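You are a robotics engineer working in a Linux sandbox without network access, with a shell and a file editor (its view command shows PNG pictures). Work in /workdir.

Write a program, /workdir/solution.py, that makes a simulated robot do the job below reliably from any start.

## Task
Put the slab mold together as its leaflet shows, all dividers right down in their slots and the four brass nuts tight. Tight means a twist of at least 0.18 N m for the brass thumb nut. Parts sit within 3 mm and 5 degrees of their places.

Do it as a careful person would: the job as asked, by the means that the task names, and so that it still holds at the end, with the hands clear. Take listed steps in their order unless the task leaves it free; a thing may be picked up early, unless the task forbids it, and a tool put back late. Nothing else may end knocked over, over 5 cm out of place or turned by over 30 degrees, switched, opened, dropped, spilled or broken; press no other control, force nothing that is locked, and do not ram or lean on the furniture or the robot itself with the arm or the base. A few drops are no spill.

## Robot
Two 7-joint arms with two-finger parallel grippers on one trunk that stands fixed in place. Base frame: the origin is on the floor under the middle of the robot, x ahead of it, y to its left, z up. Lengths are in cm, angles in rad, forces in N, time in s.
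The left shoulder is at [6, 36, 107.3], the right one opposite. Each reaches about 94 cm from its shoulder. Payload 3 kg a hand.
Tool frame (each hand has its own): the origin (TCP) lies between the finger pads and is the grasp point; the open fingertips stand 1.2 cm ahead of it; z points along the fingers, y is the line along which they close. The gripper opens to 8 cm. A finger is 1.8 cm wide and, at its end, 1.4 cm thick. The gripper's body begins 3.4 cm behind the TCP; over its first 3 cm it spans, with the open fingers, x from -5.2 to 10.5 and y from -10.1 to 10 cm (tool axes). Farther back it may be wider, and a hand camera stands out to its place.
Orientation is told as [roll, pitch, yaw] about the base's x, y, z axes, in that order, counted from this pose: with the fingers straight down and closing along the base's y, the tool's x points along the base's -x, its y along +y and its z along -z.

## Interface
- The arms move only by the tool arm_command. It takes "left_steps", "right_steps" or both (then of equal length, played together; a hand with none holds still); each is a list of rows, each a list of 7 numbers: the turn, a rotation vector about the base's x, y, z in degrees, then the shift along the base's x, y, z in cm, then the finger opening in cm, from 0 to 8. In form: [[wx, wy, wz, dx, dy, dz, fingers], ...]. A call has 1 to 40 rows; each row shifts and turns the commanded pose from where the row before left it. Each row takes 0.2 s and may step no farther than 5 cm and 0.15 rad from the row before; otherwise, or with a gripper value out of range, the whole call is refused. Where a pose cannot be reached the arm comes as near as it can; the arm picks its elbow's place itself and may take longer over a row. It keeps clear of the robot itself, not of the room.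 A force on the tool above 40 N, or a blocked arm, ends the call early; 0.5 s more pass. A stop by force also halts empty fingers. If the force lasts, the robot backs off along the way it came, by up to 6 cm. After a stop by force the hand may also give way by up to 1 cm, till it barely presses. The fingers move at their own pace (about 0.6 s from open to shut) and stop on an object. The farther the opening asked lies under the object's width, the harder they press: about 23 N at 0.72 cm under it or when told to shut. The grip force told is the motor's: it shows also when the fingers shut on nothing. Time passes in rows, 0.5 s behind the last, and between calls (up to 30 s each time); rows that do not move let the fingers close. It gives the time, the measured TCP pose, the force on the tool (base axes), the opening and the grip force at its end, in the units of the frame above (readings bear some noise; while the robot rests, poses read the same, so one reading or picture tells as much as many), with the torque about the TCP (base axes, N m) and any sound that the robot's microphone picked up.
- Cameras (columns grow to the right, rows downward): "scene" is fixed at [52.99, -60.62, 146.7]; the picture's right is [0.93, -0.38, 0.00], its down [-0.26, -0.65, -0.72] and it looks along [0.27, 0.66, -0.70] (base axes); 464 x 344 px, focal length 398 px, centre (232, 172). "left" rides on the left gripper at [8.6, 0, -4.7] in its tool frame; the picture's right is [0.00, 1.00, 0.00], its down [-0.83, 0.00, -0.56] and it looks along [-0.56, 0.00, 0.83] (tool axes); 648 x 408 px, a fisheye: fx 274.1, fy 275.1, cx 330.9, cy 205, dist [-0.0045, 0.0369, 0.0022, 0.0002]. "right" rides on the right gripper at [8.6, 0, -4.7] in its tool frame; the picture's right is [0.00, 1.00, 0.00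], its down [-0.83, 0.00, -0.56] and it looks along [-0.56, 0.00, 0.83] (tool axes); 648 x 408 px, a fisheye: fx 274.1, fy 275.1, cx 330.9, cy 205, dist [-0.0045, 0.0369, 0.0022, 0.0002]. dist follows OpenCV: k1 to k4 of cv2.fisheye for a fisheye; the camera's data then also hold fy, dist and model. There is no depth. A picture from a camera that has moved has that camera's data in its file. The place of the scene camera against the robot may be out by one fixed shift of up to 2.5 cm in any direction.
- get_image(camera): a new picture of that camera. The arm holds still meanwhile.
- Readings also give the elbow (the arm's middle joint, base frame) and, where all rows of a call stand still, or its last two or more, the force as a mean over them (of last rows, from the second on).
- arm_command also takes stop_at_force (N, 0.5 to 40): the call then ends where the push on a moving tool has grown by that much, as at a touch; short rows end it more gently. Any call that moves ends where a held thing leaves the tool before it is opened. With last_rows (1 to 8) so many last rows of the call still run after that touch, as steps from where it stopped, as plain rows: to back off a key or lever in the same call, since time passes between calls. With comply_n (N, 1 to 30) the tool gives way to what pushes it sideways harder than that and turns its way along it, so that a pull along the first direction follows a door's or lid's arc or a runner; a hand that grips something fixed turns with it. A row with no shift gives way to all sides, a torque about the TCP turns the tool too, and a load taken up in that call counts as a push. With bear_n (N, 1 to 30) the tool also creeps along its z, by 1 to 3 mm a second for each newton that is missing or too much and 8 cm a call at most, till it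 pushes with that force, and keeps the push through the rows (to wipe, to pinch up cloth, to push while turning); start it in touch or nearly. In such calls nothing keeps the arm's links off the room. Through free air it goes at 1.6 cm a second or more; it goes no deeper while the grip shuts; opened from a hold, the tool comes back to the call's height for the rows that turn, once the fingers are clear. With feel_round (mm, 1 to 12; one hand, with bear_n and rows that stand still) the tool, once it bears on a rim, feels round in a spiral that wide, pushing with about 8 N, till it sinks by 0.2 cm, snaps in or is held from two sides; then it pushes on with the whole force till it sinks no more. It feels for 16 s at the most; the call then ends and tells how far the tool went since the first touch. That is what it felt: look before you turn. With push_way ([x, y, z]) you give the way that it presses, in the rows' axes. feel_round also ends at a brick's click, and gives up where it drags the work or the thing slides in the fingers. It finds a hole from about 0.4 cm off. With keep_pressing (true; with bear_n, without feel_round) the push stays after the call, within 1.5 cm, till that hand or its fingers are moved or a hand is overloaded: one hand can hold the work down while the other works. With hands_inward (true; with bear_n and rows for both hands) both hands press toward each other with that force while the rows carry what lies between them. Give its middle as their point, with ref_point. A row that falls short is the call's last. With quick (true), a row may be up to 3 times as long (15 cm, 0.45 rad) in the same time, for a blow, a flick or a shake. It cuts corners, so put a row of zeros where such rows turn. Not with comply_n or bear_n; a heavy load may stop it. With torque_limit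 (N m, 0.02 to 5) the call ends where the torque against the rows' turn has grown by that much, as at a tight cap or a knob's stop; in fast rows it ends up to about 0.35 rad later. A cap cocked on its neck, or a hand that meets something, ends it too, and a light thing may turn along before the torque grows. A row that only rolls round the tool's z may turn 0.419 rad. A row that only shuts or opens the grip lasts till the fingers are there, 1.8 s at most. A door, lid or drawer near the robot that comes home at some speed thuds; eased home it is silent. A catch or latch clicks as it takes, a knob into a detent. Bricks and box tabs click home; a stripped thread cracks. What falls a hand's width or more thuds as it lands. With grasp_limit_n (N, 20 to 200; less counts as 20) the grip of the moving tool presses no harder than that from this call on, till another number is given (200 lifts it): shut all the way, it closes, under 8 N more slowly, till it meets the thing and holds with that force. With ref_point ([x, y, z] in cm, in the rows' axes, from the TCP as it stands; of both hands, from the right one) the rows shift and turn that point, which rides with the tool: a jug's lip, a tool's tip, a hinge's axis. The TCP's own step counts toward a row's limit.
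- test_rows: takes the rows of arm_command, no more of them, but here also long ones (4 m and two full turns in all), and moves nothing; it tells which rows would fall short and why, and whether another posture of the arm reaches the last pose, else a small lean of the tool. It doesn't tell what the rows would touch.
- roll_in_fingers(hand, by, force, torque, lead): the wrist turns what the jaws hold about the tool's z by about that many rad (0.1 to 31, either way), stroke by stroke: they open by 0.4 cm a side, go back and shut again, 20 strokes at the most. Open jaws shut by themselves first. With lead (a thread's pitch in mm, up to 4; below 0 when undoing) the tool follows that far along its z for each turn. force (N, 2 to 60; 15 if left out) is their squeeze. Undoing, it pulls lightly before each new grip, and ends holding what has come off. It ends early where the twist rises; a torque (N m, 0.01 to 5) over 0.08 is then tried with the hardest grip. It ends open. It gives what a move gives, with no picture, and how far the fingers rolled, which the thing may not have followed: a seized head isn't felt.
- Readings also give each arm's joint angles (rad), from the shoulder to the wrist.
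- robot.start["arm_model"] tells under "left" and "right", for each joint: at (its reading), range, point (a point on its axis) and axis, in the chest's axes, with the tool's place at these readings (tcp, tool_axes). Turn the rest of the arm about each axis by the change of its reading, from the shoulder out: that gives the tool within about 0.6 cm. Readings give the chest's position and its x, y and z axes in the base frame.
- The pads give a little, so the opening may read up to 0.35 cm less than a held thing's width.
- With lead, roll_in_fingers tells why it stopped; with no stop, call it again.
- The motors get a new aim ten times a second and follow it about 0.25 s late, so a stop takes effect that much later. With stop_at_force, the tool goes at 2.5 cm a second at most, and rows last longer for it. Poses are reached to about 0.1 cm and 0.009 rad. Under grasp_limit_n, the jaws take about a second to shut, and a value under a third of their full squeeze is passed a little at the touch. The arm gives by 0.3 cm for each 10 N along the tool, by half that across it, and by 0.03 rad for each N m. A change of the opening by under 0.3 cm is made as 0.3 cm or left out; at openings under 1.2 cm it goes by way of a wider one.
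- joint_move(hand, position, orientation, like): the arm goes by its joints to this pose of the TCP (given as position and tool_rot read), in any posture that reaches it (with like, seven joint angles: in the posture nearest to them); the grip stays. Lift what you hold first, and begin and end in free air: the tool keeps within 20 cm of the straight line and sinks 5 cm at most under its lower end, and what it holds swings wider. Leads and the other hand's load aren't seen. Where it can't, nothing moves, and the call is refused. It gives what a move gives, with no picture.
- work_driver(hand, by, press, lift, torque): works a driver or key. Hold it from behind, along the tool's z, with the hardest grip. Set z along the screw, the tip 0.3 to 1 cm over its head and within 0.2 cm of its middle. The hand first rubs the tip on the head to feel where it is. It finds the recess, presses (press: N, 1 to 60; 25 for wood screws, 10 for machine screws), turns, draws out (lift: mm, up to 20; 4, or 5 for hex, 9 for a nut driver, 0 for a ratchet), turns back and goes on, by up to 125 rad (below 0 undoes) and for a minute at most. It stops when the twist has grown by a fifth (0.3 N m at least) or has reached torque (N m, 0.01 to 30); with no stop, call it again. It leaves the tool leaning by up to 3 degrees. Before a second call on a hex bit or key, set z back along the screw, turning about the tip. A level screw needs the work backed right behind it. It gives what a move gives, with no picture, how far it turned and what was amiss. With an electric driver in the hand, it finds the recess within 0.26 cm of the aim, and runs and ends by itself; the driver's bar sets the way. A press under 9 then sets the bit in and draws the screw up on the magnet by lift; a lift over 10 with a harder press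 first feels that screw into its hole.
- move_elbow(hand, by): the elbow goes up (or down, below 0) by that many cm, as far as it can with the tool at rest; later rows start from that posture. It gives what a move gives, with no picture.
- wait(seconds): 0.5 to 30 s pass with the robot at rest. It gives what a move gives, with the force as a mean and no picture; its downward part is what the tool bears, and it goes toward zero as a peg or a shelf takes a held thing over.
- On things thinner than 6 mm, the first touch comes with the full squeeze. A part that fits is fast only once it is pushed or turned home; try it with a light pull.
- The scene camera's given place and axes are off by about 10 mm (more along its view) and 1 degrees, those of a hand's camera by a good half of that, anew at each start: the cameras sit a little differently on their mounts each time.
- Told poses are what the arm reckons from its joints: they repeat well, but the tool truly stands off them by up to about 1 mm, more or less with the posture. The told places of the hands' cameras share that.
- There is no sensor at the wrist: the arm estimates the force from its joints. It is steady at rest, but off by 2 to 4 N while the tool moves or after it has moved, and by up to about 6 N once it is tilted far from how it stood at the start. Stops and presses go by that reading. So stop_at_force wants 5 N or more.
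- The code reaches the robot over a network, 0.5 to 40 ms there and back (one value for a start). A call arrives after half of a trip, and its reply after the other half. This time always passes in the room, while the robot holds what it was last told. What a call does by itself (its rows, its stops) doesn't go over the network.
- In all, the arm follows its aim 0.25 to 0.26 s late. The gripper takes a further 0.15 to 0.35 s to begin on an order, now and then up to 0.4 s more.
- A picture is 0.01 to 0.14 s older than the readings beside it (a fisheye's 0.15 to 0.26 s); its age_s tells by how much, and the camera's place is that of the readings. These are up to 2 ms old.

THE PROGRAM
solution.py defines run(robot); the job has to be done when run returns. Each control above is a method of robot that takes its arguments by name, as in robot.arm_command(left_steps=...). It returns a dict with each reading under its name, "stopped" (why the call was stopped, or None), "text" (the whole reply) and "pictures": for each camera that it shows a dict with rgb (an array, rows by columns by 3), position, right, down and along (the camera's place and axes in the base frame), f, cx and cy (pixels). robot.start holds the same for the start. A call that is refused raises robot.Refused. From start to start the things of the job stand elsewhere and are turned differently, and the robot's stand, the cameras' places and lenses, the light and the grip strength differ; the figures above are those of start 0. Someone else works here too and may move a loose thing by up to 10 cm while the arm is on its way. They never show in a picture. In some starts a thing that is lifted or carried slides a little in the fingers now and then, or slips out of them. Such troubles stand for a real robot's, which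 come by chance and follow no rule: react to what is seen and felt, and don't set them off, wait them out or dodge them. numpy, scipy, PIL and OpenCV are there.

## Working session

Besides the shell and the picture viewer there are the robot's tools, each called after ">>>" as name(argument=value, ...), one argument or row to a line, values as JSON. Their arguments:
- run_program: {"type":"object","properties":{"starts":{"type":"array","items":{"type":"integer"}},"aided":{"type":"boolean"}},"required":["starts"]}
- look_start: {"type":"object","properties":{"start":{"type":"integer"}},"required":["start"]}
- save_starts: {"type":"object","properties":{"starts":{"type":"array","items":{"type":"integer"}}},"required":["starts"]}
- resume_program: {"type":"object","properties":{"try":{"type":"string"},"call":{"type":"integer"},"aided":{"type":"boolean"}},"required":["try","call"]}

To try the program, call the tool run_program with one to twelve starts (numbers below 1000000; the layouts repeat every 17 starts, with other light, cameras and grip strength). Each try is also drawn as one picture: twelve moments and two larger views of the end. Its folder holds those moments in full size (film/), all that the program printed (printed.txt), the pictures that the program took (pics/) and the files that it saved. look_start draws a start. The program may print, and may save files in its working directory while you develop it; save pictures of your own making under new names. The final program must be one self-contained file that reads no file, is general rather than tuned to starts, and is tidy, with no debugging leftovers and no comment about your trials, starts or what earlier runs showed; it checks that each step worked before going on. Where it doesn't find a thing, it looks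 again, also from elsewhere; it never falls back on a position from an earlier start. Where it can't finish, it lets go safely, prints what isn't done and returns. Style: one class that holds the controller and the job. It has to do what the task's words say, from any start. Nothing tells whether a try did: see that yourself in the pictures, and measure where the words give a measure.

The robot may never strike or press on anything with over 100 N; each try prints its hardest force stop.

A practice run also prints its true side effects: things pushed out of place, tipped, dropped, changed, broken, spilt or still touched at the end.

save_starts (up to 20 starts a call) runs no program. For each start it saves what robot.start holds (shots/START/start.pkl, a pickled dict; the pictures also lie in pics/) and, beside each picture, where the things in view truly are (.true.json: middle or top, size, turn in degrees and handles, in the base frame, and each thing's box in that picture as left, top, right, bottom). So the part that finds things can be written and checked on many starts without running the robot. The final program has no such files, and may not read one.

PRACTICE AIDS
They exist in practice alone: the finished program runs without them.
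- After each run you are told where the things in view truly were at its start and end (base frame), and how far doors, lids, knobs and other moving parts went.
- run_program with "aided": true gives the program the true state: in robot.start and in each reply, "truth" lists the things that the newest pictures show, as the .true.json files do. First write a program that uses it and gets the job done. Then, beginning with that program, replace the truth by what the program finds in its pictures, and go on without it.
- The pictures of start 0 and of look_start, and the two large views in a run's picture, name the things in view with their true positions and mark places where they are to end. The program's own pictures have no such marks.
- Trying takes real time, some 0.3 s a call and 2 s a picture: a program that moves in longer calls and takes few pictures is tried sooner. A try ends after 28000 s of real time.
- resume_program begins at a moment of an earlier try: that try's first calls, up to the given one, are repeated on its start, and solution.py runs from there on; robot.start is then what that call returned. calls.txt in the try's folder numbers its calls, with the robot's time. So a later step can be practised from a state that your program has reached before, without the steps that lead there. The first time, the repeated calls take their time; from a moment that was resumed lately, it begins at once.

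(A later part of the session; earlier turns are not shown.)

```bash
cd /workdir && cat src/e_job.py | head -420
```

```text
    # ------------------------------------------------------------------ keeping track

    def views_from(self, hand, frames):
        return [self.look(hand, ARM_SPREAD) for frame in frames
                if self.spare_reach(hand, frame) > 1.4 and self.travel(hand, frame, 8.)]

    def sweep(self):
        """Pictures of the whole table from straight above, from places that change each time."""
        views, shift = [], (0, 3, -3)[self.sweeps % 3]
        self.sweeps += 1
        for hand, side in sorted(SIDE.items(), reverse=True):
            ys = [y + shift for y in (-26, -15, -4, 7, 20, 32, 44, 56) if side * (y - 6) > -3][::-side]
            places = [(63 + abs(shift), y) for y in ys] + [(80 + shift, y) for y in ys[::-1]]
            frames = [tool((x, y, self.table + 20), 0) for x, y in places]
            views += self.views_from(hand, [tool(frame[:3, 3], self.wrist_middle(hand, frame) - 2.2 * side, .5)
                                            for frame in frames])
        return views

    def circle(self, place):
        """Pictures of one place from all round."""
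        hand = 'left' if place[1] > 0 else 'right'
        middle = self.wrist_middle(hand, pose(place))
        frames = [tool((*place[:2], self.table + 17), middle + turn) @ pose((3, 0, 0)) for turn in np.arange(-2, 3) * 1.2]
        return self.views_from(hand, [self.within_reach(hand, frame) for frame in frames])

    def survey(self):
        """Finds the base, calibrates the cameras on it, then finds the parts and whatever else stands about."""
        views = self.sweep()
        places = self.base_places(views, WHITE)
        if not places:
            return False
        self.base = self.thing('base', places[0])
        x, y, _ = places[0][:3, 3]
        for hand, side in SIDE.items():
            aside = np.clip(y + 5 * side, *sorted((0, 36 * side)))
            views += self.views_from(hand, [tool((x - back, aside, self.table + 17), yaw * side, lean) for back, yaw, lean
                                            in ((6, -1.57, 0), (8, 0, -.35), (12, 0, .17), (8, 1.05, 0))])
        if not self.calibrate(views):
            return False
        self.things, self.home = [self.base], self.where(self.base)
        self.take_stock(views)
        self.scenery = self.clutter
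        return True

    def take_stock(self, views):
        """Finds the missing parts, looking closer at those that don't stand upright, and maps the rest."""
        self.find_parts(views)
        self.find_parts(views)
        for kind in self.missing():
            for place in self.patches(views, kind)[:4]:
                if kind in self.missing():
                    views = views + self.circle(place)
                    self.find_stray(views, kind, place)
        self.map_table(views)

    def search(self):
        """Looks over the table anew, after something turned out not to be where it was."""
        views = self.sweep()
        self.find_mold(views)
        self.confirm(views, self.loose())
        self.take_stock(views)

    def view_slot(self, kind, slot, hand, frame):
        """Pictures from over both ends of a slot, with the tool turned as it is at a pose."""
        over, views = self.overhead(hand, frame), []
        sight, eye = over[:3, :3] @ (-.37, 0, .93), (over @ self.mount[hand].frame)[:3, 3]
        ends = self.shapes[kind].bounds * (1, 0, 0) + (0, np.clip(inv(slot)[1, 3], -5, 5), WALL)
        for end in apply(self.where(self.base) @ slot, ends):
            shift = end + sight * (eye - end)[2] / sight[2] - eye
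            self.check(self.travel(hand, self.within_reach(hand, pose(shift) @ over)), 'the way to the mold is blocked')
            views.append(self.look(hand))
        return views

    def measure_mold(self, views):
        self.check(self.measure(views, [self.base] + self.fitted()), 'the mold is not where it was')

    # ------------------------------------------------------------------ taking and setting down

    def approach(self, plan):
        """Puts the open fingers round the part, looking at it on the way; False if the plan no longer suits."""
        part, hand = plan.part, plan.hand
        back, things = pose((0, 0, -3)), [self.base] + self.fitted()
        if part.slot is None:
            things = [part] + [other for other in self.loose() if other is not part
                               and self.room(other, self.where(other), plan.frame[None, :3, 3]) < 4.5]
        over = raised(plan.frame @ back, max(0, self.table + TRAVEL - 3.5 - (plan.frame @ back)[2, 3]))
        self.failed_picks.append(plan.frame)
        self.check(self.travel(hand, over, plan.opening), f'the way to a {NAME[part.kind]} is blocked')
        view = self.look(hand)
        self.check(self.measure([view], things, reach=1), f'a {NAME[part.kind]} is not where it was')
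        turned = self.turned_round(part, view)
        for close in (False, True):
            if close and not self.measure([self.look(hand)], things[:1], (5, 2)):
                self.check(things[0].match > .2, f'a {NAME[part.kind]} is not where it was')
            moved = self.where(part) @ inv(plan.start)
            frame = level(*apply(moved, plan.frame[:3, 3]), heading(moved)) @ pose(-plan.frame[:3, 3]) @ plan.frame
            if not close:
                if turned or np.isinf(self.pose_cost(hand, frame, plan.opening, self.obstacles(part))):
                    self.failed_picks.pop()
                    return False
                self.move(hand, raised(frame @ back, max(0, (self.aim[hand] - frame @ back)[2, 3])))
                self.move(hand, frame @ back, step=.5, stop_at_force=10)
            self.move(hand, frame, step=.5, stop_at_force=10)
            self.check(norm((self.aim[hand] - frame)[:3, 3]) < .4, f'the way to a {NAME[part.kind]} is blocked')
        if plan.grasp.flat and part.kind in DIVIDERS:
            self.move(hand, raised(frame, -.6), step=.08, stop_at_force=6)
        plan.depth = (inv(frame) @ self.tool_pose(hand))[:3, 3] * plan.grasp.flat
        return True

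    def shut_on(self, part, hand, grasp):
        """Shuts the fingers at a pose in the part's frame; tells whether they are on it."""
        width = self.span(part, grasp)
        if not .55 * width < self.grip(hand, 0.) < width + .3:
            return False
        part.carrier, part.slot, part.width, part.grasp = hand, None, width, link(inv(grasp))
        part.link = link(np.eye(4), ASTRAY if abs(grasp[2, 1]) > .5 else GRASPED)
        return True

    def take(self, part, hand, grasp):
        """Shuts the fingers on the part, lifts it and measures how it sits in them."""
        opening, part.origin = self.opening[hand], self.where(part)
        if not (self.shut_on(part, hand, grasp) and self.rise(hand)):
            self.forget(part)
            self.grip(hand, opening)
            self.check(False, f'a {NAME[part.kind]} did not come along')
        self.measure([self.look(hand)], [part])

    def pick(self, plan):
        if not self.approach(plan):
            return False
        self.take(plan.part, plan.hand, plan.grasp.pose @ pose(plan.depth))
        self.failed_picks.pop()
        if plan.handover:
            self.hand_over(plan)
        return True

    def steady(self, part, view):
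        """Measures the held part again; tells whether it sits in the fingers as it did."""
        frame = part.link.frame
        return self.measure([view], [part], (8, 4, 2)) and norm((part.link.frame - frame)[:3, 3]) < .25

    def hold_at(self, part, frame):
        """The tool pose that brings the held part to this pose."""
        return frame @ inv(self.in_hand(part))

    def let_go(self, part, frame, spread):
        """Opens the hand, leaving the part at a pose on the table or on the base."""
        hand, opening = part.carrier, self.span(part, inv(self.in_hand(part)), .9)
        on_base = lowest(frame, part.shape.bounds[None])[0] > self.table + 1
        self.rest(part, self.base if on_base else None, frame, spread)
        self.grip(hand, opening)

    def set_down(self, part, frame):
        """Brings the held part over a pose, lowers it till it rests there and opens the hand."""
        hand, goal = part.carrier, self.hold_at(part, frame)
        there = self.travel(hand, raised(goal, 5))
        self.move(hand, raised(self.aim[hand], (goal - self.aim[hand])[2, 3] - .3), step=.25, stop_at_force=8)
        self.let_go(part, frame, ON_TABLE if part.kind not in DIVIDERS and frame[2, 2] > .9 else ASTRAY)
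        self.check(there, 'the way to a free place is blocked')

    def spare_place(self, part):
        """A free place on the table for the held part, the way up that it is held; else where it came from."""
        hand, others, quarter = part.carrier, self.obstacles(), quarter_of(-self.in_hand(part)[2])
        least, best = np.inf, part.origin
        for cost, frame in self.resting_places(part, quarter):
            goal = self.hold_at(part, frame)
            cost += abs(self.attitude(hand, goal) - self.attitude(hand, self.aim[hand]))[6]
            if cost < least and (cost := cost + self.pose_cost(hand, goal, part.width + .9, others)) < least:
                least, best = cost, frame
        return best

    def regrip(self, part):
        """Stands the held part on the table between the opened fingers, where it rights itself, and takes it anew."""
        hand, grasp, place = part.carrier, inv(part.grasp.frame), self.spare_place(part)
        self.set_down(part, place)
        self.move(hand, place @ grasp, step=.25, stop_at_force=8)
        view = self.look(hand)
        self.check(self.measure([view], [part], reach=2), f'a {NAME[part.kind]} is not where it was put')
        self.check(not self.turned_round(part, view), f'a {NAME[part.kind]} stands the other way round')
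        along = (inv(place) @ self.where(part))[0, 3]
        self.move(hand, place @ pose((along, 0, 0)) @ grasp, step=.25, stop_at_force=8)
        self.take(part, hand, grasp)

    def hand_over(self, plan):
        """Holds out a part that was picked up flat, and takes it by its top with the other hand."""
        part, giver, taker, grasp = plan.part, plan.hand, plan.handover.hand, plan.handover.pose
        self.check(self.travel(giver, self.hold_at(part, plan.handover.meeting)), 'the hands do not meet')
        self.check(self.measure([self.look(giver)], [part], reach=1), f'a {NAME[part.kind]} has shifted in the fingers')
        self.parked.discard(taker)
        ready = self.where(part) @ grasp @ pose((0, 0, -5))
        way = pose((0, 18 * SIDE[taker], 4)) @ ready, ready
        self.check(all(self.move(taker, stop, 4.) for stop in way), 'the hands do not meet')
        self.measure([self.look(taker)], [part])
        self.check(self.move(taker, self.where(part) @ grasp, step=.5, stop_at_force=10), 'the hands do not meet')
        self.check(self.shut_on(part, taker, grasp), f'a {NAME[part.kind]} was not handed over')
        part.origin = plan.goal
        self.grip(giver, WALL + 1.5)
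        self.move(giver, self.aim[giver] @ pose((0, 0, -5)), step=1)
        self.move(giver, pose((0, 18 * SIDE[giver], 0)) @ self.aim[giver])
        self.park(giver)
        self.measure([self.look(taker)], [part])

    def drag(self, plan):
        """Presses the shut fingers on a part, draws it over the table and looks where it has come to lie."""
        part, hand = plan.part, plan.hand
        self.failed_picks.append(plan.frame)
        self.check(self.travel(hand, self.overhead(hand, plan.frame), 0.), f'the way to a {NAME[part.kind]} is blocked')
        self.check(self.measure([self.look(hand)], [part]), f'a {NAME[part.kind]} is not where it was')
        self.move(hand, raised(plan.frame, -1), step=.25, stop_at_force=6)
        self.move(hand, pose(plan.way) @ self.aim[hand], step=.25, bear_n=7, push_way=[0, 0, -1])
        self.aim[hand] = self.tool_pose(hand)
        self.forget(part)
        self.search()

    def shift(self, parts, avoid=()):
        """Moves the handiest of these parts to a better place: stood up, else carried as it lies, else dragged."""
        plan = (cheapest(self.plan_handover(part, self.resting_places(part, 0, avoid)[:60]) for part in parts
                         if part.kind in WALLS and quarter_of(self.where(part)[2]) % 2)
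                or cheapest(self.plan_shift(part, avoid) for part in parts))
        if not plan:
            plan = cheapest(map(self.plan_drag, parts))
            self.check(plan, f'a {NAME[parts[0].kind]} is out of reach')
            self.drag(plan)
        elif self.pick(plan):
            self.set_down(plan.part, plan.goal)

    # ------------------------------------------------------------------ fitting parts into the mold

    def slots(self, kind):
        """Where parts of a kind belong, in the base's frame, the ones nearer to the robot first."""
        frames = {'long': [level(0, s * STUD_Y, PLATE, (1 - s) * np.pi / 2) for s in (1, -1)],
                  'short': [level(s * SHORT_X, 0, PLATE, -s * np.pi / 2) for s in (1, -1)],
                  'blue': [level(0, s * BLUE_Y, PLATE) for s in (1, -1)],
                  'yellow': [level(x, 0, PLATE, np.pi / 2) for x in YELLOW_X],
                  'nut': [level(a * STUD_X, b * STUD_Y, PLATE + WALL) for a in (1, -1) for b in (1, -1)]}[kind]
        return sorted(frames, key=lambda frame: round((self.home @ frame)[0, 3]))

    def seat(self, part, slot):
        """The part's pose in its slot, shifted to where the grooves that take its ends have come to stand."""
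        if part.kind in TAKER:
            ends = []
            for end in apply(slot, part.shape.bounds * (1, 0, 0)):
                wall = min(self.fitted(TAKER[part.kind]), key=lambda wall: norm(wall.slot[:3, 3] - end))
                ends.append(apply(wall.link.frame @ inv(wall.slot), end + (0, 0, WALL))[:2])
            slot = level(*np.mean(ends, 0), PLATE, np.arctan2(*(ends[1] - ends[0])[::-1]))
        return self.where(self.base) @ slot

    def miss(self, part, frame):
        """How far the two ends of a part's foot are off this pose, in its axes."""
        ends = part.shape.bounds * (.92, 0, 0)
        return apply(inv(frame) @ self.where(part), ends) - ends

    def line_up(self, part, frame):
        """Brings the held part to a pose, correcting the aim till the arm's reading is as near as it gets."""
        hand, goal = part.carrier, self.hold_at(part, frame)
        self.move(hand, goal, step=.6, stop_at_force=10)
        for attempt in range(14):
            self.reading = self.robot.wait(seconds=.5)
            miss = abs(self.miss(part, frame)).max(0)
            if (miss[:2].max() < .025 + .003 * attempt and miss[2] < .15) or miss.max() > .8:
                break
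            self.move(hand, self.aim[hand] @ pose(*.7 * twist(inv(self.tool_pose(hand)) @ goal).reshape(2, 3)))
        return miss.max() < .8

    def lower(self, part, frame):
        """Lowers the held part straight down to the height of a pose, or till it meets something."""
        goal = raised(self.aim[part.carrier], (frame - self.where(part))[2, 3])
        return self.move(part.carrier, goal, step=.2, stop_at_force=8)

    def wiggle(self, part, seat, size):
        """Works the held part to and fro while it sinks a little, so that it finds its way past an edge."""
        hand, start, phases = part.carrier, self.aim[part.carrier], np.linspace(0, 2 * np.pi, 121)[1:]
        ways = np.c_[.7 * size * np.sin(3 * phases), size * np.sin(9 * phases), -.08 * phases]
        self.follow(hand, [pose(seat[:3, :3] @ way) @ start for way in ways], stop_at_force=16)
        self.move(hand, raised(start, (self.aim[hand] - start)[2, 3]))

    def insert(self, part, seat, attempt):
        """Lowers the held wall or divider into its slot; tells whether it is past all edges."""
        entry = STUD_TOP - PLATE if part.kind == 'long' else WALL
        if not self.line_up(part, raised(seat, entry + .5)):
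            return False
        if attempt:
            self.lower(part, raised(seat, entry + .1))
            self.wiggle(part, seat, .3)
        for size in (.18, .27, .36, 0):
            self.lower(part, raised(seat, -.2))
            if self.miss(part, seat)[:, 2].mean() < (.9 if size else 2.7):
                return True
            if size:
                self.wiggle(part, seat, size)
        return False

    def press_home(self, hand, part, seat):
        """Presses the middle of a part's top with one fingertip; tells whether it is right down."""
        top, grasp = part.shape.bounds[1, 2], inv(seat) @ self.aim[hand]
        tip = tool((0, 0, top), np.pi * (grasp[0, 0] > 0), np.arcsin(grasp[2, 0]))
        tip = tip @ pose((0, self.opening[hand] / 2 + .6, 0))
        tip = seat @ raised(tip, top - lowest(tip, gripper_boxes(self.opening[hand])).min())
        self.move(hand, raised(self.aim[hand], 3.5), step=.5)
        self.move(hand, raised(tip, (self.aim[hand] - tip)[2, 3]))
        for force in (10, 25):
            self.move(hand, raised(tip, -1.2), step=.15, stop_at_force=force)
            self.reading = self.robot.wait(seconds=.5)
            height = (self.tool_pose(hand) - tip)[2, 3]
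            if abs(height) < .25:
                break
        return abs(height) < .25

    def start_nut(self, part, seat, attempt):
        """Feels the held nut onto its stud; tells whether it has sunk over the tip."""
        hand, tip = part.carrier, STUD_TOP - PLATE - WALL
        if not self.line_up(part, raised(seat, tip + .5)):
            return False
        self.lower(part, raised(seat, tip))
        self.reading = self.robot.arm_command(**{hand + '_steps': [[0] * 7] * 3}, bear_n=8, feel_round=3 + attempt)
        self.aim[hand] = self.tool_pose(hand)
        miss = self.miss(part, seat).mean(0)
        return self.holds(part) and .3 < miss[2] < tip - .2 and norm(miss[:2]) < .5

    def tighten(self, hand, slot):
        """Runs a started nut down its stud; tells whether two strokes in a row met the torque that makes it tight."""
        stops = 0
        for call in range(12):
            self.reading = self.robot.roll_in_fingers(hand=hand, by=4 * np.pi if call else np.pi, force=23, lead=1,
                                                      torque=TIGHT if call < 8 else .85 * TIGHT)
            self.aim[hand], self.opening[hand] = self.tool_pose(hand), self.reading[hand + '_grip_width']
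            stops = stops + 1 if 'torque' in (self.reading['stopped'] or '') else 0
            if stops > 1 and call > 1:
                return True
            self.measure([self.look(hand)], [self.base] + self.fitted(), (8, 4, 2))
            axis = apply(self.where(self.base) @ slot, (0, 0, .55 + FINGERTIP))
            self.move(hand, tool(axis, heading(self.aim[hand] @ DOWN)), step=.3, stop_at_force=10)
        return False

    def put_in(self, part, slot, views):
        """Starts the held part in its slot, as measured in these pictures, gripping it anew after each failure."""
        hand = part.carrier
        for attempt in range(4):
            if attempt or not part.matches:
                self.regrip(part)
            goal = self.hold_at(part, self.where(self.base) @ slot)
            views = self.view_slot(part.kind, slot, hand, goal) if attempt else views
            self.check(self.travel(hand, self.overhead(hand, goal)), 'the way to the mold is blocked')
            view = self.look(hand)
            self.measure_mold([view])
            self.measure_mold(views)
            start = self.start_nut if part.kind == 'nut' else self.insert
            if self.steady(part, view) and start(part, self.seat(part, slot), attempt):
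                return
        self.check(False, f'a {NAME[part.kind]} does not go in')

    def finish(self, hand, part, slot):
        """Tightens or presses home a part that is started in its slot, and checks how it sits."""
        if part.kind == 'nut':
            self.rest(part, self.base, self.where(self.base) @ slot, IN_MOLD)
            done = self.tighten(hand, slot)
        else:
            self.let_go(part, self.where(self.base) @ slot, IN_MOLD)
            done = self.press_home(hand, part, self.seat(part, slot))
        self.rise(hand)
        self.measure([self.look(hand)], [part, self.base] + self.fitted(), (8, 4, 2))
        self.park(*[hand] * (part.kind == 'nut'))
        self.check(done and part.match > .2, f'a {NAME[part.kind]} is not home')
        part.slot = slot

    def fill(self, kind, slot):
        """One attempt to fill a slot; tells whether it is filled. What lies in the slot's way goes first."""
        if self.work_place is not None and not self.slide_base(self.work_place, 2.5):
            return False
        base, turns = self.where(self.base), {'blue': 2, 'yellow': 2, 'nut': 8}.get(kind, 1)
        goals = [(0, base @ slot @ pose(turn=(0, 0, 2 * np.pi * k / turns))) for k in range(turns)]
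        empty = self.thing(kind, base @ slot)
        parts = [part for part in self.loose(*COUNT)
                 if self.room(empty, base @ slot, apply(self.where(part), part.shape.skin)) < .3] or self.loose(kind)
        self.check(parts, f'a {NAME[kind]} is not to be found')
        limit = .1 if kind == 'nut' else 3 if kind in WALLS else np.inf
        plan = cheapest(self.plan(part, [grasp for grasp in self.grasps(part) if grasp.ready and grasp.cost < limit], goals)
                        or self.plan_handover(part, goals) for part in parts if part.kind == kind)
        if not plan:
            self.shift(parts)
            return False
        part, slot = plan.part, inv(base) @ plan.goal
        hand, grasp = (plan.handover.hand, plan.handover.pose) if plan.handover else (plan.hand, plan.grasp.pose)
        if kind == 'nut' and norm((self.where(part) - plan.goal)[:3, 3]) < 1:
            if not self.approach(plan):
                return False
        else:
            views = self.view_slot(kind, slot, hand, plan.goal @ grasp)
            self.measure_mold(views)
            if not self.pick(plan):
                return False
            self.put_in(part, slot, views)
        self.finish(hand, part, slot)
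        return True

    # ------------------------------------------------------------------ moving the base

    def lane(self, goal):
        start = self.where(self.base)
        return [pose(share * (goal - start)[:3, 3]) @ start for share in np.linspace(0, 1, 6)[1:]]

    def blocking(self, goal):
        lane = self.lane(goal)
        return [thing for thing in self.loose() if thing.carrier is None and self.in_way(thing, self.where(thing), lane)]

    def working_place(self):
        """A pose of the base, drawn toward the robot, at which the hand nearer to the nuts reaches all studs."""
        nuts = [self.where(nut)[1, 3] for nut in self.loose('nut')]
        hand, places = 'left' if sum(nuts) >= 0 else 'right', []
        for x, y in product(np.arange(0, 15.1, .5), range(-8, 9, 2)):
            frame = pose((-x, y, 0)) @ self.where(self.base)
            spare = min(self.spare_reach(hand, tool((frame @ slot)[:3, 3], 0)) for slot in self.slots('nut'))
            overhang = max(0, -1.5 - self.margin(self.base, frame))
            cost = .1 * x + .5 * abs(y) + 8 * max(0, 1.8 - spare) + 20 * overhang
            if cost < min((place[0] for place in places), default=np.inf):
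                blocking = sum({'short': 1, 'nut': 2, 'long': 4}.get(thing.kind, 30) for thing in self.blocking(frame))
                places.append((cost + blocking, frame))
        return min(places, key=itemgetter(0))[1]
```

```bash
cd /workdir && sed -n 421,500p src/e_job.py; cat src/z_run.py; sed -n 1,90p src/d_move.py; tail -5 src/a_head.py
```

```text
    def slide_base(self, goal, within):
        """One attempt to clear the way or to slide the mold by its nearer long wall; tells whether it is there."""
        if abs(self.miss(self.base, goal)[:, :2]).max() < within:
            return True
        if parts := [thing for thing in self.blocking(goal) if thing.kind != 'holder']:
            self.shift(parts, self.lane(goal))
            return False
        wall = min(self.fitted('long'), key=lambda wall: self.where(wall)[0, 3])
        grasps = [grasp for grasp in self.grasps(wall) if not grasp.turn[2] and abs(grasp.turn[0]) < .1]
        plan = self.plan(wall, grasps, [(0, goal @ wall.link.frame)])
        self.check(plan, 'the mold is out of reach')
        if self.approach(plan):
            self.failed_picks.pop()
            self.grip(plan.hand, 0.)
            carried = inv(self.tool_pose(plan.hand)) @ self.where(self.base)
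            self.move(plan.hand, goal @ inv(self.where(self.base)) @ self.aim[plan.hand], step=.6)
            self.grip(plan.hand, plan.opening)
            slid = self.tool_pose(plan.hand) @ carried
            self.rest(self.base, None, level(*slid[:2, 3], self.table, heading(slid)), BASE_SPREAD)
            self.rise(plan.hand)
            self.check(self.measure([self.look(plan.hand)], [self.base] + self.fitted(), reach=1),
                       'the mold did not follow the hand')
        return False

    def draw_base(self):
        """One attempt to draw the base to where the arms reach all of it; tells whether it is there."""
        self.work_place = self.working_place()
        return self.slide_base(self.work_place, .6)

    # ------------------------------------------------------------------ the job

    def free_hands(self):
        """Sets down what the hands still hold; a part that got lost is forgotten."""
        for hand in SIDE:
            part = self.load(hand)
            with suppress(InterruptedError):
                if part and self.holds(part):
                    self.set_down(part, self.spare_place(part))
            if part and part.carrier == hand:
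                self.forget(part)
                self.grip(hand, max(1.4, part.width + .9))

    def persist(self, attempt):
        """Repeats an attempt till it tells that its step is done, looking anew after each mishap."""
        mishaps = []
        for _ in range(30):
            try:
                if attempt():
                    return
            except InterruptedError as mishap:
                mishaps.append(str(mishap))
                print('Trying again:', mishap)
                self.free_hands()
                if len(mishaps) == 10:
                    break
                self.search()
        raise RuntimeError(mishaps[-1] if mishaps else 'it does not succeed')

    def steps(self):
        """The steps of the job in the leaflet's order, each as a name and an attempt."""
        for kind in COUNT:
            for number, slot in enumerate(self.slots(kind), 1):
                yield f'{NAME[kind]} {number}', partial(self.fill, kind, slot)
                if (kind, number) == ('long', 1):
                    yield 'drawing the base near', self.draw_base
        yield 'putting the mold back', partial(self.slide_base, self.home, .2)

    def work(self):
        """Does the job. Where it can't go on, it frees the hands and prints what is left."""
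        if not any(self.survey() for _ in range(3)):
            print('Not done: nothing is put together, as the base is not to be seen.')
            return
        steps = list(self.steps())
        try:
            while steps:
                self.persist(steps[0][1])
                steps.pop(0)
            print('The mold is put together and its nuts are tight.')
        except (RuntimeError, self.robot.Refused) as reason:
            print(f'Not done ({reason}):', ', '.join(name for name, _ in steps))
            with suppress(RuntimeError, self.robot.Refused):
                self.free_hands()
        with suppress(InterruptedError):
            self.park(*SIDE)


def run(robot):
    MoldBuilder(robot).work()

    # ------------------------------------------------------------------ moving

    @staticmethod
    def check(condition, mishap):
        """Breaks off the present attempt unless the condition holds."""
        if not condition:
            raise InterruptedError(mishap)

    def wrist_middle(self, hand, frame):
        """The yaw at which the wrist stands in the middle of its range, for a tool at this place."""
        x, y, _ = frame[:3, 3] - self.shoulder[hand]
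        return np.arctan2(y, x) - .8 * SIDE[hand]

    def attitude(self, hand, frame):
        """A tool pose as place, tilt and yaw, with the yaw counted the way round that the wrist can go."""
        axis = np.cross((0, 0, 1), -frame[:3, 2])
        tilt = axis * np.arccos(min(1, -frame[2, 2])) / max(norm(axis), 1e-9)
        middle = self.wrist_middle(hand, frame)
        return np.r_[frame[:3, 3], tilt, middle + wrapped(heading(pose(turn=-tilt) @ frame @ DOWN) - middle)]

    def spare_reach(self, hand, frame):
        """By how much the arm could stretch farther at this tool pose."""
        x, y, z = (self.shoulder[hand] - frame[:3, 3]) @ frame[:3, :3]
        return ARM - np.hypot(np.hypot(x, y) - WRIST_OFFSET, z + WRIST)

    def within_reach(self, hand, frame):
        """The tool pose, drawn toward the shoulder as far as the arm's reach asks."""
        step = pose(.01 * (self.shoulder[hand] - frame[:3, 3]) * (1, 1, 0))
        while self.spare_reach(hand, frame) < 1.5:
            frame = step @ frame
        return frame

    def follow(self, hand, poses, opening=None, **options):
        """Moves through tool poses, one a row; tells whether the move ran to its end."""
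        self.opening[hand] = self.opening[hand] if opening is None else opening
        rows = [np.r_[np.degrees(twist(after @ inv(before))[3:]), (after - before)[:3, 3], self.opening[hand]].tolist()
                for before, after in zip([self.aim[hand]] + poses, poses)]
        for first in range(0, len(rows), 40):
            self.reading = self.robot.arm_command(**{hand + '_steps': rows[first:first + 40]}, **options)
            if self.reading['stopped']:
                break
        miss = twist(inv(poses[-1]) @ self.tool_pose(hand))
        arrived = not self.reading['stopped'] and norm(miss[:3]) < .6 and norm(miss[3:]) < .1
        pressing = options and not self.reading['stopped'] and 'out of reach' not in self.reading['text']
        self.aim[hand] = poses[-1] if arrived or pressing else self.tool_pose(hand)
        if part := self.load(hand):
            self.check(self.holds(part), f'a {NAME[part.kind]} slipped out of the fingers')
        return arrived

    def holds(self, part):
        """Whether the fingers are still on the part."""
        return self.reading[part.carrier + '_grip_width'] > .55 * part.width

    def move(self, hand, goal, opening=None, step=3.5, **options):
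        start, end = self.attitude(hand, self.aim[hand]), self.attitude(hand, goal)
        way = end - start
        count = int(max(norm(way[:3]) / step, (norm(way[3:6]) + abs(way[6])) / .14)) + 1
        poses = [pose(a[:3], a[3:6]) @ level(0, 0, 0, a[6]) @ DOWN for a in np.linspace(start, end, count + 1)[1:]]
        return self.follow(hand, poses, opening, **options)

    def grip(self, hand, opening):
        self.follow(hand, [self.aim[hand]] * 7, opening)
        return self.reading[hand + '_grip_width']

    def overhead(self, hand, frame):
        """The tool pose, raised if need be till the hand and its load pass over everything."""
        bottom = lowest(frame, gripper_boxes(8)).min()
        if part := self.load(hand):
            bottom = min(bottom, lowest(frame @ self.in_hand(part), part.shape.bounds[None])[0])
        return raised(frame, max(0, self.table + TRAVEL - frame[2, 3], self.table + HEADROOM - bottom))

    def rise(self, hand):
        goal = self.overhead(hand, self.aim[hand])
        way = (goal - self.aim[hand])[2, 3]
        return way < .05 or (self.move(hand, raised(self.aim[hand], min(way, 1.5)), step=.5, stop_at_force=20)
                             and self.move(hand, goal, step=1.5))

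    def travel(self, hand, goal, opening=None):
        """Goes to a pose over the top of everything; larger turns are made near the robot, where there is room."""
        self.park(OTHER[hand])
        self.parked.discard(hand)
        if not self.rise(hand):
            return False
        start, over = self.aim[hand], self.overhead(hand, goal)
        stops = [over, goal]
        if norm(twist(inv(start) @ goal)[3:]) > .3:
            out = (start[:2, 3] + goal[:2, 3]) / 2 - self.shoulder[hand][:2]
            middle = np.r_[self.shoulder[hand][:2] + out * np.clip(norm(out), 58, 69) / norm(out),
                           max(start[2, 3], over[2, 3])]
               WOOD: ramp(tint, .2, .3) * ramp(hue, 30, 40) * ramp(hue, 80, 70)}
    classes[BRASS] = np.maximum(classes[YELLOW], ramp(light, 1.15, 1.35) * ramp(abs(hue - 85), 35, 25))
    return {material: np.uint8(255 * share) for material, share in classes.items()}
```

```bash
cd /workdir && cat src/b_see.py
```

```text
class MoldBuilder:
    """The controller and the job."""

    def __init__(self, robot):
        self.robot, self.reading = robot, robot.start
        self.shapes, self.things = mold_shapes(), []
        self.base = self.home = self.work_place = None
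        self.table, self.ground, self.random = 74., None, np.random.default_rng(0)
        self.clutter = self.scenery = np.zeros((0, 3))
        chest = np.array(self.reading['chest position'])
        self.shoulder = {hand: chest + robot.start['arm_model'][hand]['point'][0] for hand in SIDE}
        self.aim = {hand: self.tool_pose(hand) for hand in SIDE}
        self.opening = {hand: 8. for hand in SIDE}
        self.parked, self.sweeps, self.failed_picks = set(), 0, []
        self.balance = {hand: np.ones(3, np.float32) for hand in SIDE}
        self.lens, self.mount = {}, {}
        for hand in SIDE:
            shot = robot.start['pictures'][hand]
            self.mount[hand] = link(inv(self.aim[hand]) @ told_camera(shot))
            self.lens[hand] = Record(centre=np.array([shot['cx'], shot['cy']]), dist=np.array(shot['dist']),
                                     focal=np.array([shot['f'], shot['fy']]), size=np.array(shot['rgb'].shape[1::-1]))

    # ------------------------------------------------------------------ things and their poses

    def tool_pose(self, hand):
        turn = Rotation.from_euler('xyz', self.reading[hand + '_tool_rot']).as_rotvec()
        return pose(self.reading[hand + '_position'], turn) @ DOWN

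    def thing(self, kind, frame, spread=None):
        """A thing rides on the table (carrier None), on the base, or in a hand (carrier is the hand's name)."""
        spread = spread or (IN_HOLDER if kind in DIVIDERS else ON_TABLE)
        return Record(kind=kind, shape=self.shapes[kind], link=link(frame, spread), carrier=None, slot=None)

    def rest(self, part, carrier, frame, spread):
        part.carrier = carrier
        part.link = link(frame if carrier is None else inv(self.where(carrier)) @ frame, spread)

    def forget(self, *things):
        self.things = [other for other in self.things if all(other is not thing for thing in things)]

    def fitted(self, *kinds):
        """The parts in the mold, or those of some kinds."""
        return [thing for thing in self.things if thing.slot is not None and thing.kind in (kinds or COUNT)]

    def loose(self, *kinds):
        """The things that lie about, or those of some kinds."""
        return [thing for thing in self.things if thing.slot is None and not isinstance(thing.carrier, str)
                and thing.kind in (kinds or (*COUNT, 'holder'))]

    def load(self, hand):
        """The part in a hand, if there is one."""
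        return next((thing for thing in self.things if thing.carrier == hand), None)

    @staticmethod
    def in_hand(part):
        """A held part's pose in the tool's frame."""
        return part.link.frame @ part.grasp.frame

    def chain(self, thing, view=None):
        if thing.carrier is None:
            return [thing.link]
        if thing.carrier is self.base:
            return [self.base.link, thing.link]
        return [view.arms[thing.carrier] if view else link(self.tool_pose(thing.carrier)), thing.link, thing.grasp]

    def where(self, thing, view=None):
        return product_of(self.chain(thing, view))

    def camera_chain(self, view):
        return [view.arms[view.hand], self.mount[view.hand]]

    def camera(self, view):
        return product_of(self.camera_chain(view))

    def scene(self, view, things):
        """The things, and after them both grippers, as they stood for this picture."""
        return ([(thing.shape, self.where(thing, view)) for thing in things]
                + [(view.grippers[hand], view.arms[hand].frame) for hand in SIDE])

    # ------------------------------------------------------------------ pictures

    def look(self, hand, spread=None):
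        """A picture by a hand at rest. With a spread, fits may take the arm to be so far off its reading."""
        self.reading = self.robot.wait(seconds=.6)
        shot = self.robot.get_image(camera=hand)['pictures'][hand]
        view = Record(hand=hand, lens=self.lens[hand], arms={}, grippers={})
        for other in SIDE:
            boxes = gripper_boxes(self.reading[other + '_grip_width'], .15)
            boxes = np.delete(boxes, (3, 4), 0) if other == hand else boxes
            view.arms[other] = link(self.tool_pose(other))
            view.grippers[other] = Record(material=HAND, boxes=boxes, posts=(), holes=(),
                                          bounds=np.array([boxes[:, 0].min(0), boxes[:, 1].max(0)]))
        view.arms[hand] = link(told_camera(shot) @ inv(self.mount[hand].belief), spread)
        self.balance_colours(view, np.float32(shot['rgb']))
        view.image = shot['rgb'] * self.balance[hand]
        view.classes = colour_classes(view.image)
        return view

    def visible(self, view, points, things=()):
        """The pixels of points, and whether each is in the picture and hidden by neither a thing nor a gripper."""
        camera = self.camera(view)
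        pixels = project(view.lens, apply(inv(camera), points))
        seen = in_picture(view.lens, pixels)
        ways = points[seen] - camera[:3, 3]
        distance = norm(ways, axis=1)
        seen[seen] = cast(camera[:3, 3], ways / distance[:, None], self.scene(view, things), 0)[0] > distance - .06
        return pixels, seen

    def balance_colours(self, view, raw):
        """Sets the camera's colour gains so that the bare table takes on its usual colour."""
        points = np.array(list(product(np.arange(59., 95), np.arange(-27., 44), [self.table])))
        pixels, seen = self.visible(view, points, self.things)
        column, row = pixels[seen].round().astype(int).T
        log = np.log(raw[row, column] + 4)
        log = log[(np.ptp(log, axis=1) < .25) & (log.mean(1) > 3.8)]
        if len(log) > 40:
            usual = np.percentile(log, 40, axis=0)
            for _ in range(3):
                usual = np.median(log[np.argsort(np.ptp(log - usual, axis=1) + .3 * abs((log - usual).mean(1)))
                                      [:len(log) // 2]], 0)
            self.balance[view.hand] = np.float32(TOP_COLOUR[TABLE] / (np.exp(usual) - 4))

    # ------------------------------------------------------------------ fitting edges

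    def expected_edges(self, view, scene, index, spacing):
        """The points on one shape's edges that should show in the picture, with the colour step across each."""
        (shape, frame), camera = scene[index], self.camera(view)
        eye, local = camera[:3, 3], inv(camera) @ frame
        points, tangents = [shape.points], [shape.tangents]
        for x, y, radius, foot, top, _ in shape.posts:
            away, z = inv(local)[:2, 3] - (x, y), np.arange(foot + .075, top, .15)
            for side in (-1, 1) if norm(away) > 1.05 * radius else ():
                angle = np.arctan2(away[1], away[0]) + side * np.arccos(radius / norm(away))
                points.append(np.c_[x + radius * np.cos(angle) + 0 * z, y + radius * np.sin(angle) + 0 * z, z])
                tangents.append(np.tile((0, 0, 1.), (len(z), 1)))
        points, tangents = np.vstack(points), np.vstack(tangents)
        outward = np.vstack([shape.outward, 0 * points[len(shape.points):]])
        pixels = project(view.lens, apply(local, points))
        along = (project(view.lens, apply(local, points + .1 * SPACING * tangents)) - pixels) * 10
        keep = in_picture(view.lens, pixels) & (np.arange(len(points)) * .618034 % 1 < norm(along, axis=1) / spacing)
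        ways = apply(frame, points[keep]) - eye
        distance = norm(ways, axis=1)
        keep[keep] = cast(eye, ways / distance[:, None], scene, self.table)[0] > distance - .06
        points, tangents, outward, pixels, along = (a[keep] for a in (points, tangents, outward, pixels, along))
        along /= norm(along, axis=1, keepdims=True)
        across = along[:, ::-1] * (1, -1)
        probes = pixels[:, None] + across[:, None] * np.array([-1.6, -.4, .4, 1.6, -3, 3])[:, None]
        rays = rays_of(view.lens, probes).reshape(-1, 3) @ camera[:3, :3].T
        _, met, material, normals = cast(eye, rays, scene, self.table)
        upward, grazing = normals[:, 2:].clip(0, 1), (abs((normals * rays).sum(1)) < .12) & (met >= 0)
        colour = tone(TOP_COLOUR[material] * upward + SIDE_COLOUR[material] * (1 - upward)).reshape(-1, 6, 3)
        met, material, grazing = (a.reshape(-1, 6) for a in (met, material, grazing))
        step = colour[:, 2] - colour[:, 1]
        size = norm(step, axis=1)
        uneven = norm(colour[:, 0] - colour[:, 1], axis=1) + norm(colour[:, 3] - colour[:, 2], axis=1)
        keep = ((size > .2) & (uneven < .35 * size) & (material != HAND).all(1) & (met[:, 1:3] == index).any(1)
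                & ~grazing[:, 1:3].any(1))
        aside = np.cross(tangents, points - inv(local)[:3, 3])
        aside /= norm(aside, axis=1, keepdims=True)
        jut = (aside * outward).sum(1, keepdims=True)
        points = (points - shape.rounding * aside * np.where(abs(jut) > 1, jut - np.sign(jut), .29 * jut))[keep]
        return Record(points=points, pixels=project(view.lens, apply(local, points)), along=along[keep], across=across[keep],
                      step=step[keep], lengthwise=abs(tangents[keep, 0]) > .999, crosswise=abs(tangents[keep, 1]) > .999)

    @staticmethod
    def measure_edges(view, edges, search):
        """Finds each expected edge within so many pixels; sets where it was found and how much that counts."""
        shifts, rows = np.arange(-search - 2, search + 2.01, .5), np.arange(len(edges.pixels))
        spots = (edges.pixels[:, None, None] + edges.across[:, None, None] * shifts[:, None, None]
                 + edges.along[:, None, None] * np.array([[-.8], [.8]])).reshape(len(rows), -1, 2)
        profile = cv2.remap(view.image, np.float32(spots), None, cv2.INTER_CUBIC).reshape(len(rows), -1, 2, 3).mean(2)
        way = edges.step - .9 * edges.step.mean(1, keepdims=True)
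        way /= norm(way, axis=1, keepdims=True)
        size = (edges.step * way).sum(1, keepdims=True)
        slope = 2 * ndimage.gaussian_filter1d((tone(profile) * way[:, None]).sum(2), 1.3, order=1)
        peaks = slope * (slope == ndimage.maximum_filter1d(slope, 3)) * (abs(shifts) <= search)
        best = (np.minimum(peaks, .25 * size) * np.exp(-.5 * (shifts / search) ** 2)).argmax(1).clip(3, len(shifts) - 4)
        edges.weight = ramp(peaks[rows, best] - np.maximum(.018, .04 * size[:, 0]), 0, .03)
        light = ndimage.gaussian_filter1d((profile.clip(0) / 255) ** 2.2, 1.3, axis=1, order=1)
        slope = (light * light[rows, best][:, None]).sum(2)
        for _ in range(2):
            best = best - 1 + np.argmax([slope[rows, best + k] for k in (-1, 0, 1)], 0)
        before, peak, after = (slope[rows, best + k] for k in (-1, 0, 1))
        shift = shifts[best] + .25 * ((before - after) / np.minimum(before - 2 * peak + after, -1e-14)).clip(-1, 1)
        edges.found = edges.pixels + edges.across * shift[:, None]

    def edge_equations(self, edges, columns):
        """Sets the edges' misses in pixels and gives their derivatives by the links that have columns."""
        view, chain = edges.view, self.chain(edges.thing, edges.view)
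        to_camera, world = inv(self.camera(view)), apply(product_of(chain), edges.points)
        pixels = project(view.lens, apply(to_camera, world[:, None] + np.r_[[[0, 0, 0]], np.eye(3) * 1e-3]))
        edges.miss = ((edges.found - pixels[:, 0]) * edges.across).sum(1)
        gradient = ((pixels[:, 1:] - pixels[:, :1]) * edges.across[:, None]).sum(2) * 1e3
        slopes = np.zeros((len(world), 6 * len(columns)))
        for sign, links in ((1, chain), (-1, self.camera_chain(view))):
            for k, item in enumerate(links):
                if id(item) in columns:
                    frame, first = product_of(links[:k + 1]), columns[id(item)]
                    local = gradient @ frame[:3, :3]
                    slopes[:, first:first + 6] += sign * np.c_[local, np.cross(apply(inv(frame), world), local)]
        if self.edge_on(edges.thing):
            slopes[np.ix_(~edges.crosswise, columns[id(edges.thing.link)] + np.array([0, 2, 4]))] = 0
        return slopes

    def fit(self, views, things, searches=(6, 3, 2)):
        """Fits the things' poses to the pictures, searching ever nearer; sets how well each one matches.

        A pose that is known much better than the width of a search is held fixed in it.
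        """
        present = things + [other for other in self.things if all(other is not thing for thing in things)]
        links = [item for view in views for item in self.camera_chain(view)] + [thing.link for thing in things]
        for search in searches:
            free = list({id(item): item for item in links
                         if item.spread is not None and 40 * max(item.spread[:3]) >= search}.values())
            columns, priors = {id(item): 6 * k for k, item in enumerate(free)}, [inv(item.belief) for item in free]
            stiffness = np.ravel([item.spread for item in free]) ** -2.
            measured = []
            for view in views:
                scene = self.scene(view, present)
                for index, thing in enumerate(things):
                    edges = self.expected_edges(view, scene, index, max(1.5, search / 2))
                    if len(edges.points):
                        edges.view, edges.thing = view, thing
                        self.measure_edges(view, edges, search)
                        measured.append(edges)
            for round_ in range(4):
                matrix = np.diag(stiffness)
                pull = -stiffness * np.ravel([twist(prior @ item.frame) for prior, item in zip(priors, free)])
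                for edges in measured:
                    slopes = self.edge_equations(edges, columns)
                    weight = edges.weight / (1 + (edges.miss / max(.4, search / (2 + round_))) ** 2) / .36
                    matrix += slopes.T @ (slopes * weight[:, None])
                    pull += slopes.T @ (weight * edges.miss)
                for item, change in zip(free, np.linalg.solve(matrix, pull).reshape(-1, 2, 3)):
                    item.frame = item.frame @ pose(*change)
        for thing in things:
            self.rate(thing, [edges for edges in measured if edges.thing is thing or edges.thing.carrier is thing])
            if thing.carrier is None:
                thing.link.belief = pose(np.r_[(thing.link.frame - thing.link.belief)[:2, 3], 0]) @ thing.link.belief
        return measured

    def measure(self, views, things, searches=(12, 6, 3, 2), reach=0):
        """Fits things to new pictures and tells whether the first matches; what doesn't match keeps its pose.

        With a reach, the first is also tried from so many steps off to each side.
        """
        first, before = things[0], [(thing.link.frame, thing.link.belief) for thing in things]
        for shift in sorted(product(range(-reach, reach + 1), range(-reach, reach + 1), [0]), key=norm):
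            first.link.frame, first.link.belief = (frame @ pose(.8 * np.array(shift)) for frame in before[0])
            self.fit(views, things, searches)
            for thing, poses in zip(things, before):
                thing.matches = thing.shown > 15 and thing.match > (.5 if any(shift) or thing is self.base else .3)
                if not (thing.matches and first.matches):
                    thing.link.frame, thing.link.belief = poses
            if first.matches:
                break
        return first.matches

    def turned_round(self, part, view):
        """Whether a wall that was just measured shows its grooves on the other side; its pose is then corrected."""
        if part.kind not in WALLS or part.slot is not None:
            return False
        known, support = part.link, part.support
        part.link = link(known.frame @ pose(turn=(0, 0, np.pi)), known.spread)
        self.fit([view], [part], (5, 3, 2))
        if part.support < support + 10:
            part.link = known
        return part.link is not known

    def rate(self, thing, measured):
        """Sets the number of a thing's edge points in view, the share that match, and the matches less the misses."""
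        good = np.concatenate([[]] + [(abs(edges.miss) < 1) & (edges.weight > .2) for edges in measured])
        lengthwise, crosswise = (np.concatenate([[]] + [getattr(edges, way) for edges in measured]) > 0
                                 for way in ('lengthwise', 'crosswise'))
        thing.shown, thing.support = len(good), 2 * good.sum() - len(good)
        groups = (lengthwise, crosswise) if self.edge_on(thing) else (lengthwise, ~lengthwise)
        thing.match = min((good[group].sum() + 2) / (group.sum() + 4) for group in groups
                          if group.sum() >= len(good) / 50)

    @staticmethod
    def edge_on(thing):
        """Whether a part is held by its faces, so that only its crosswise edges tell where it sits in their plane."""
        return isinstance(thing.carrier, str) and thing.kind != 'nut' and abs(thing.grasp.frame[1, 1]) > .9
```

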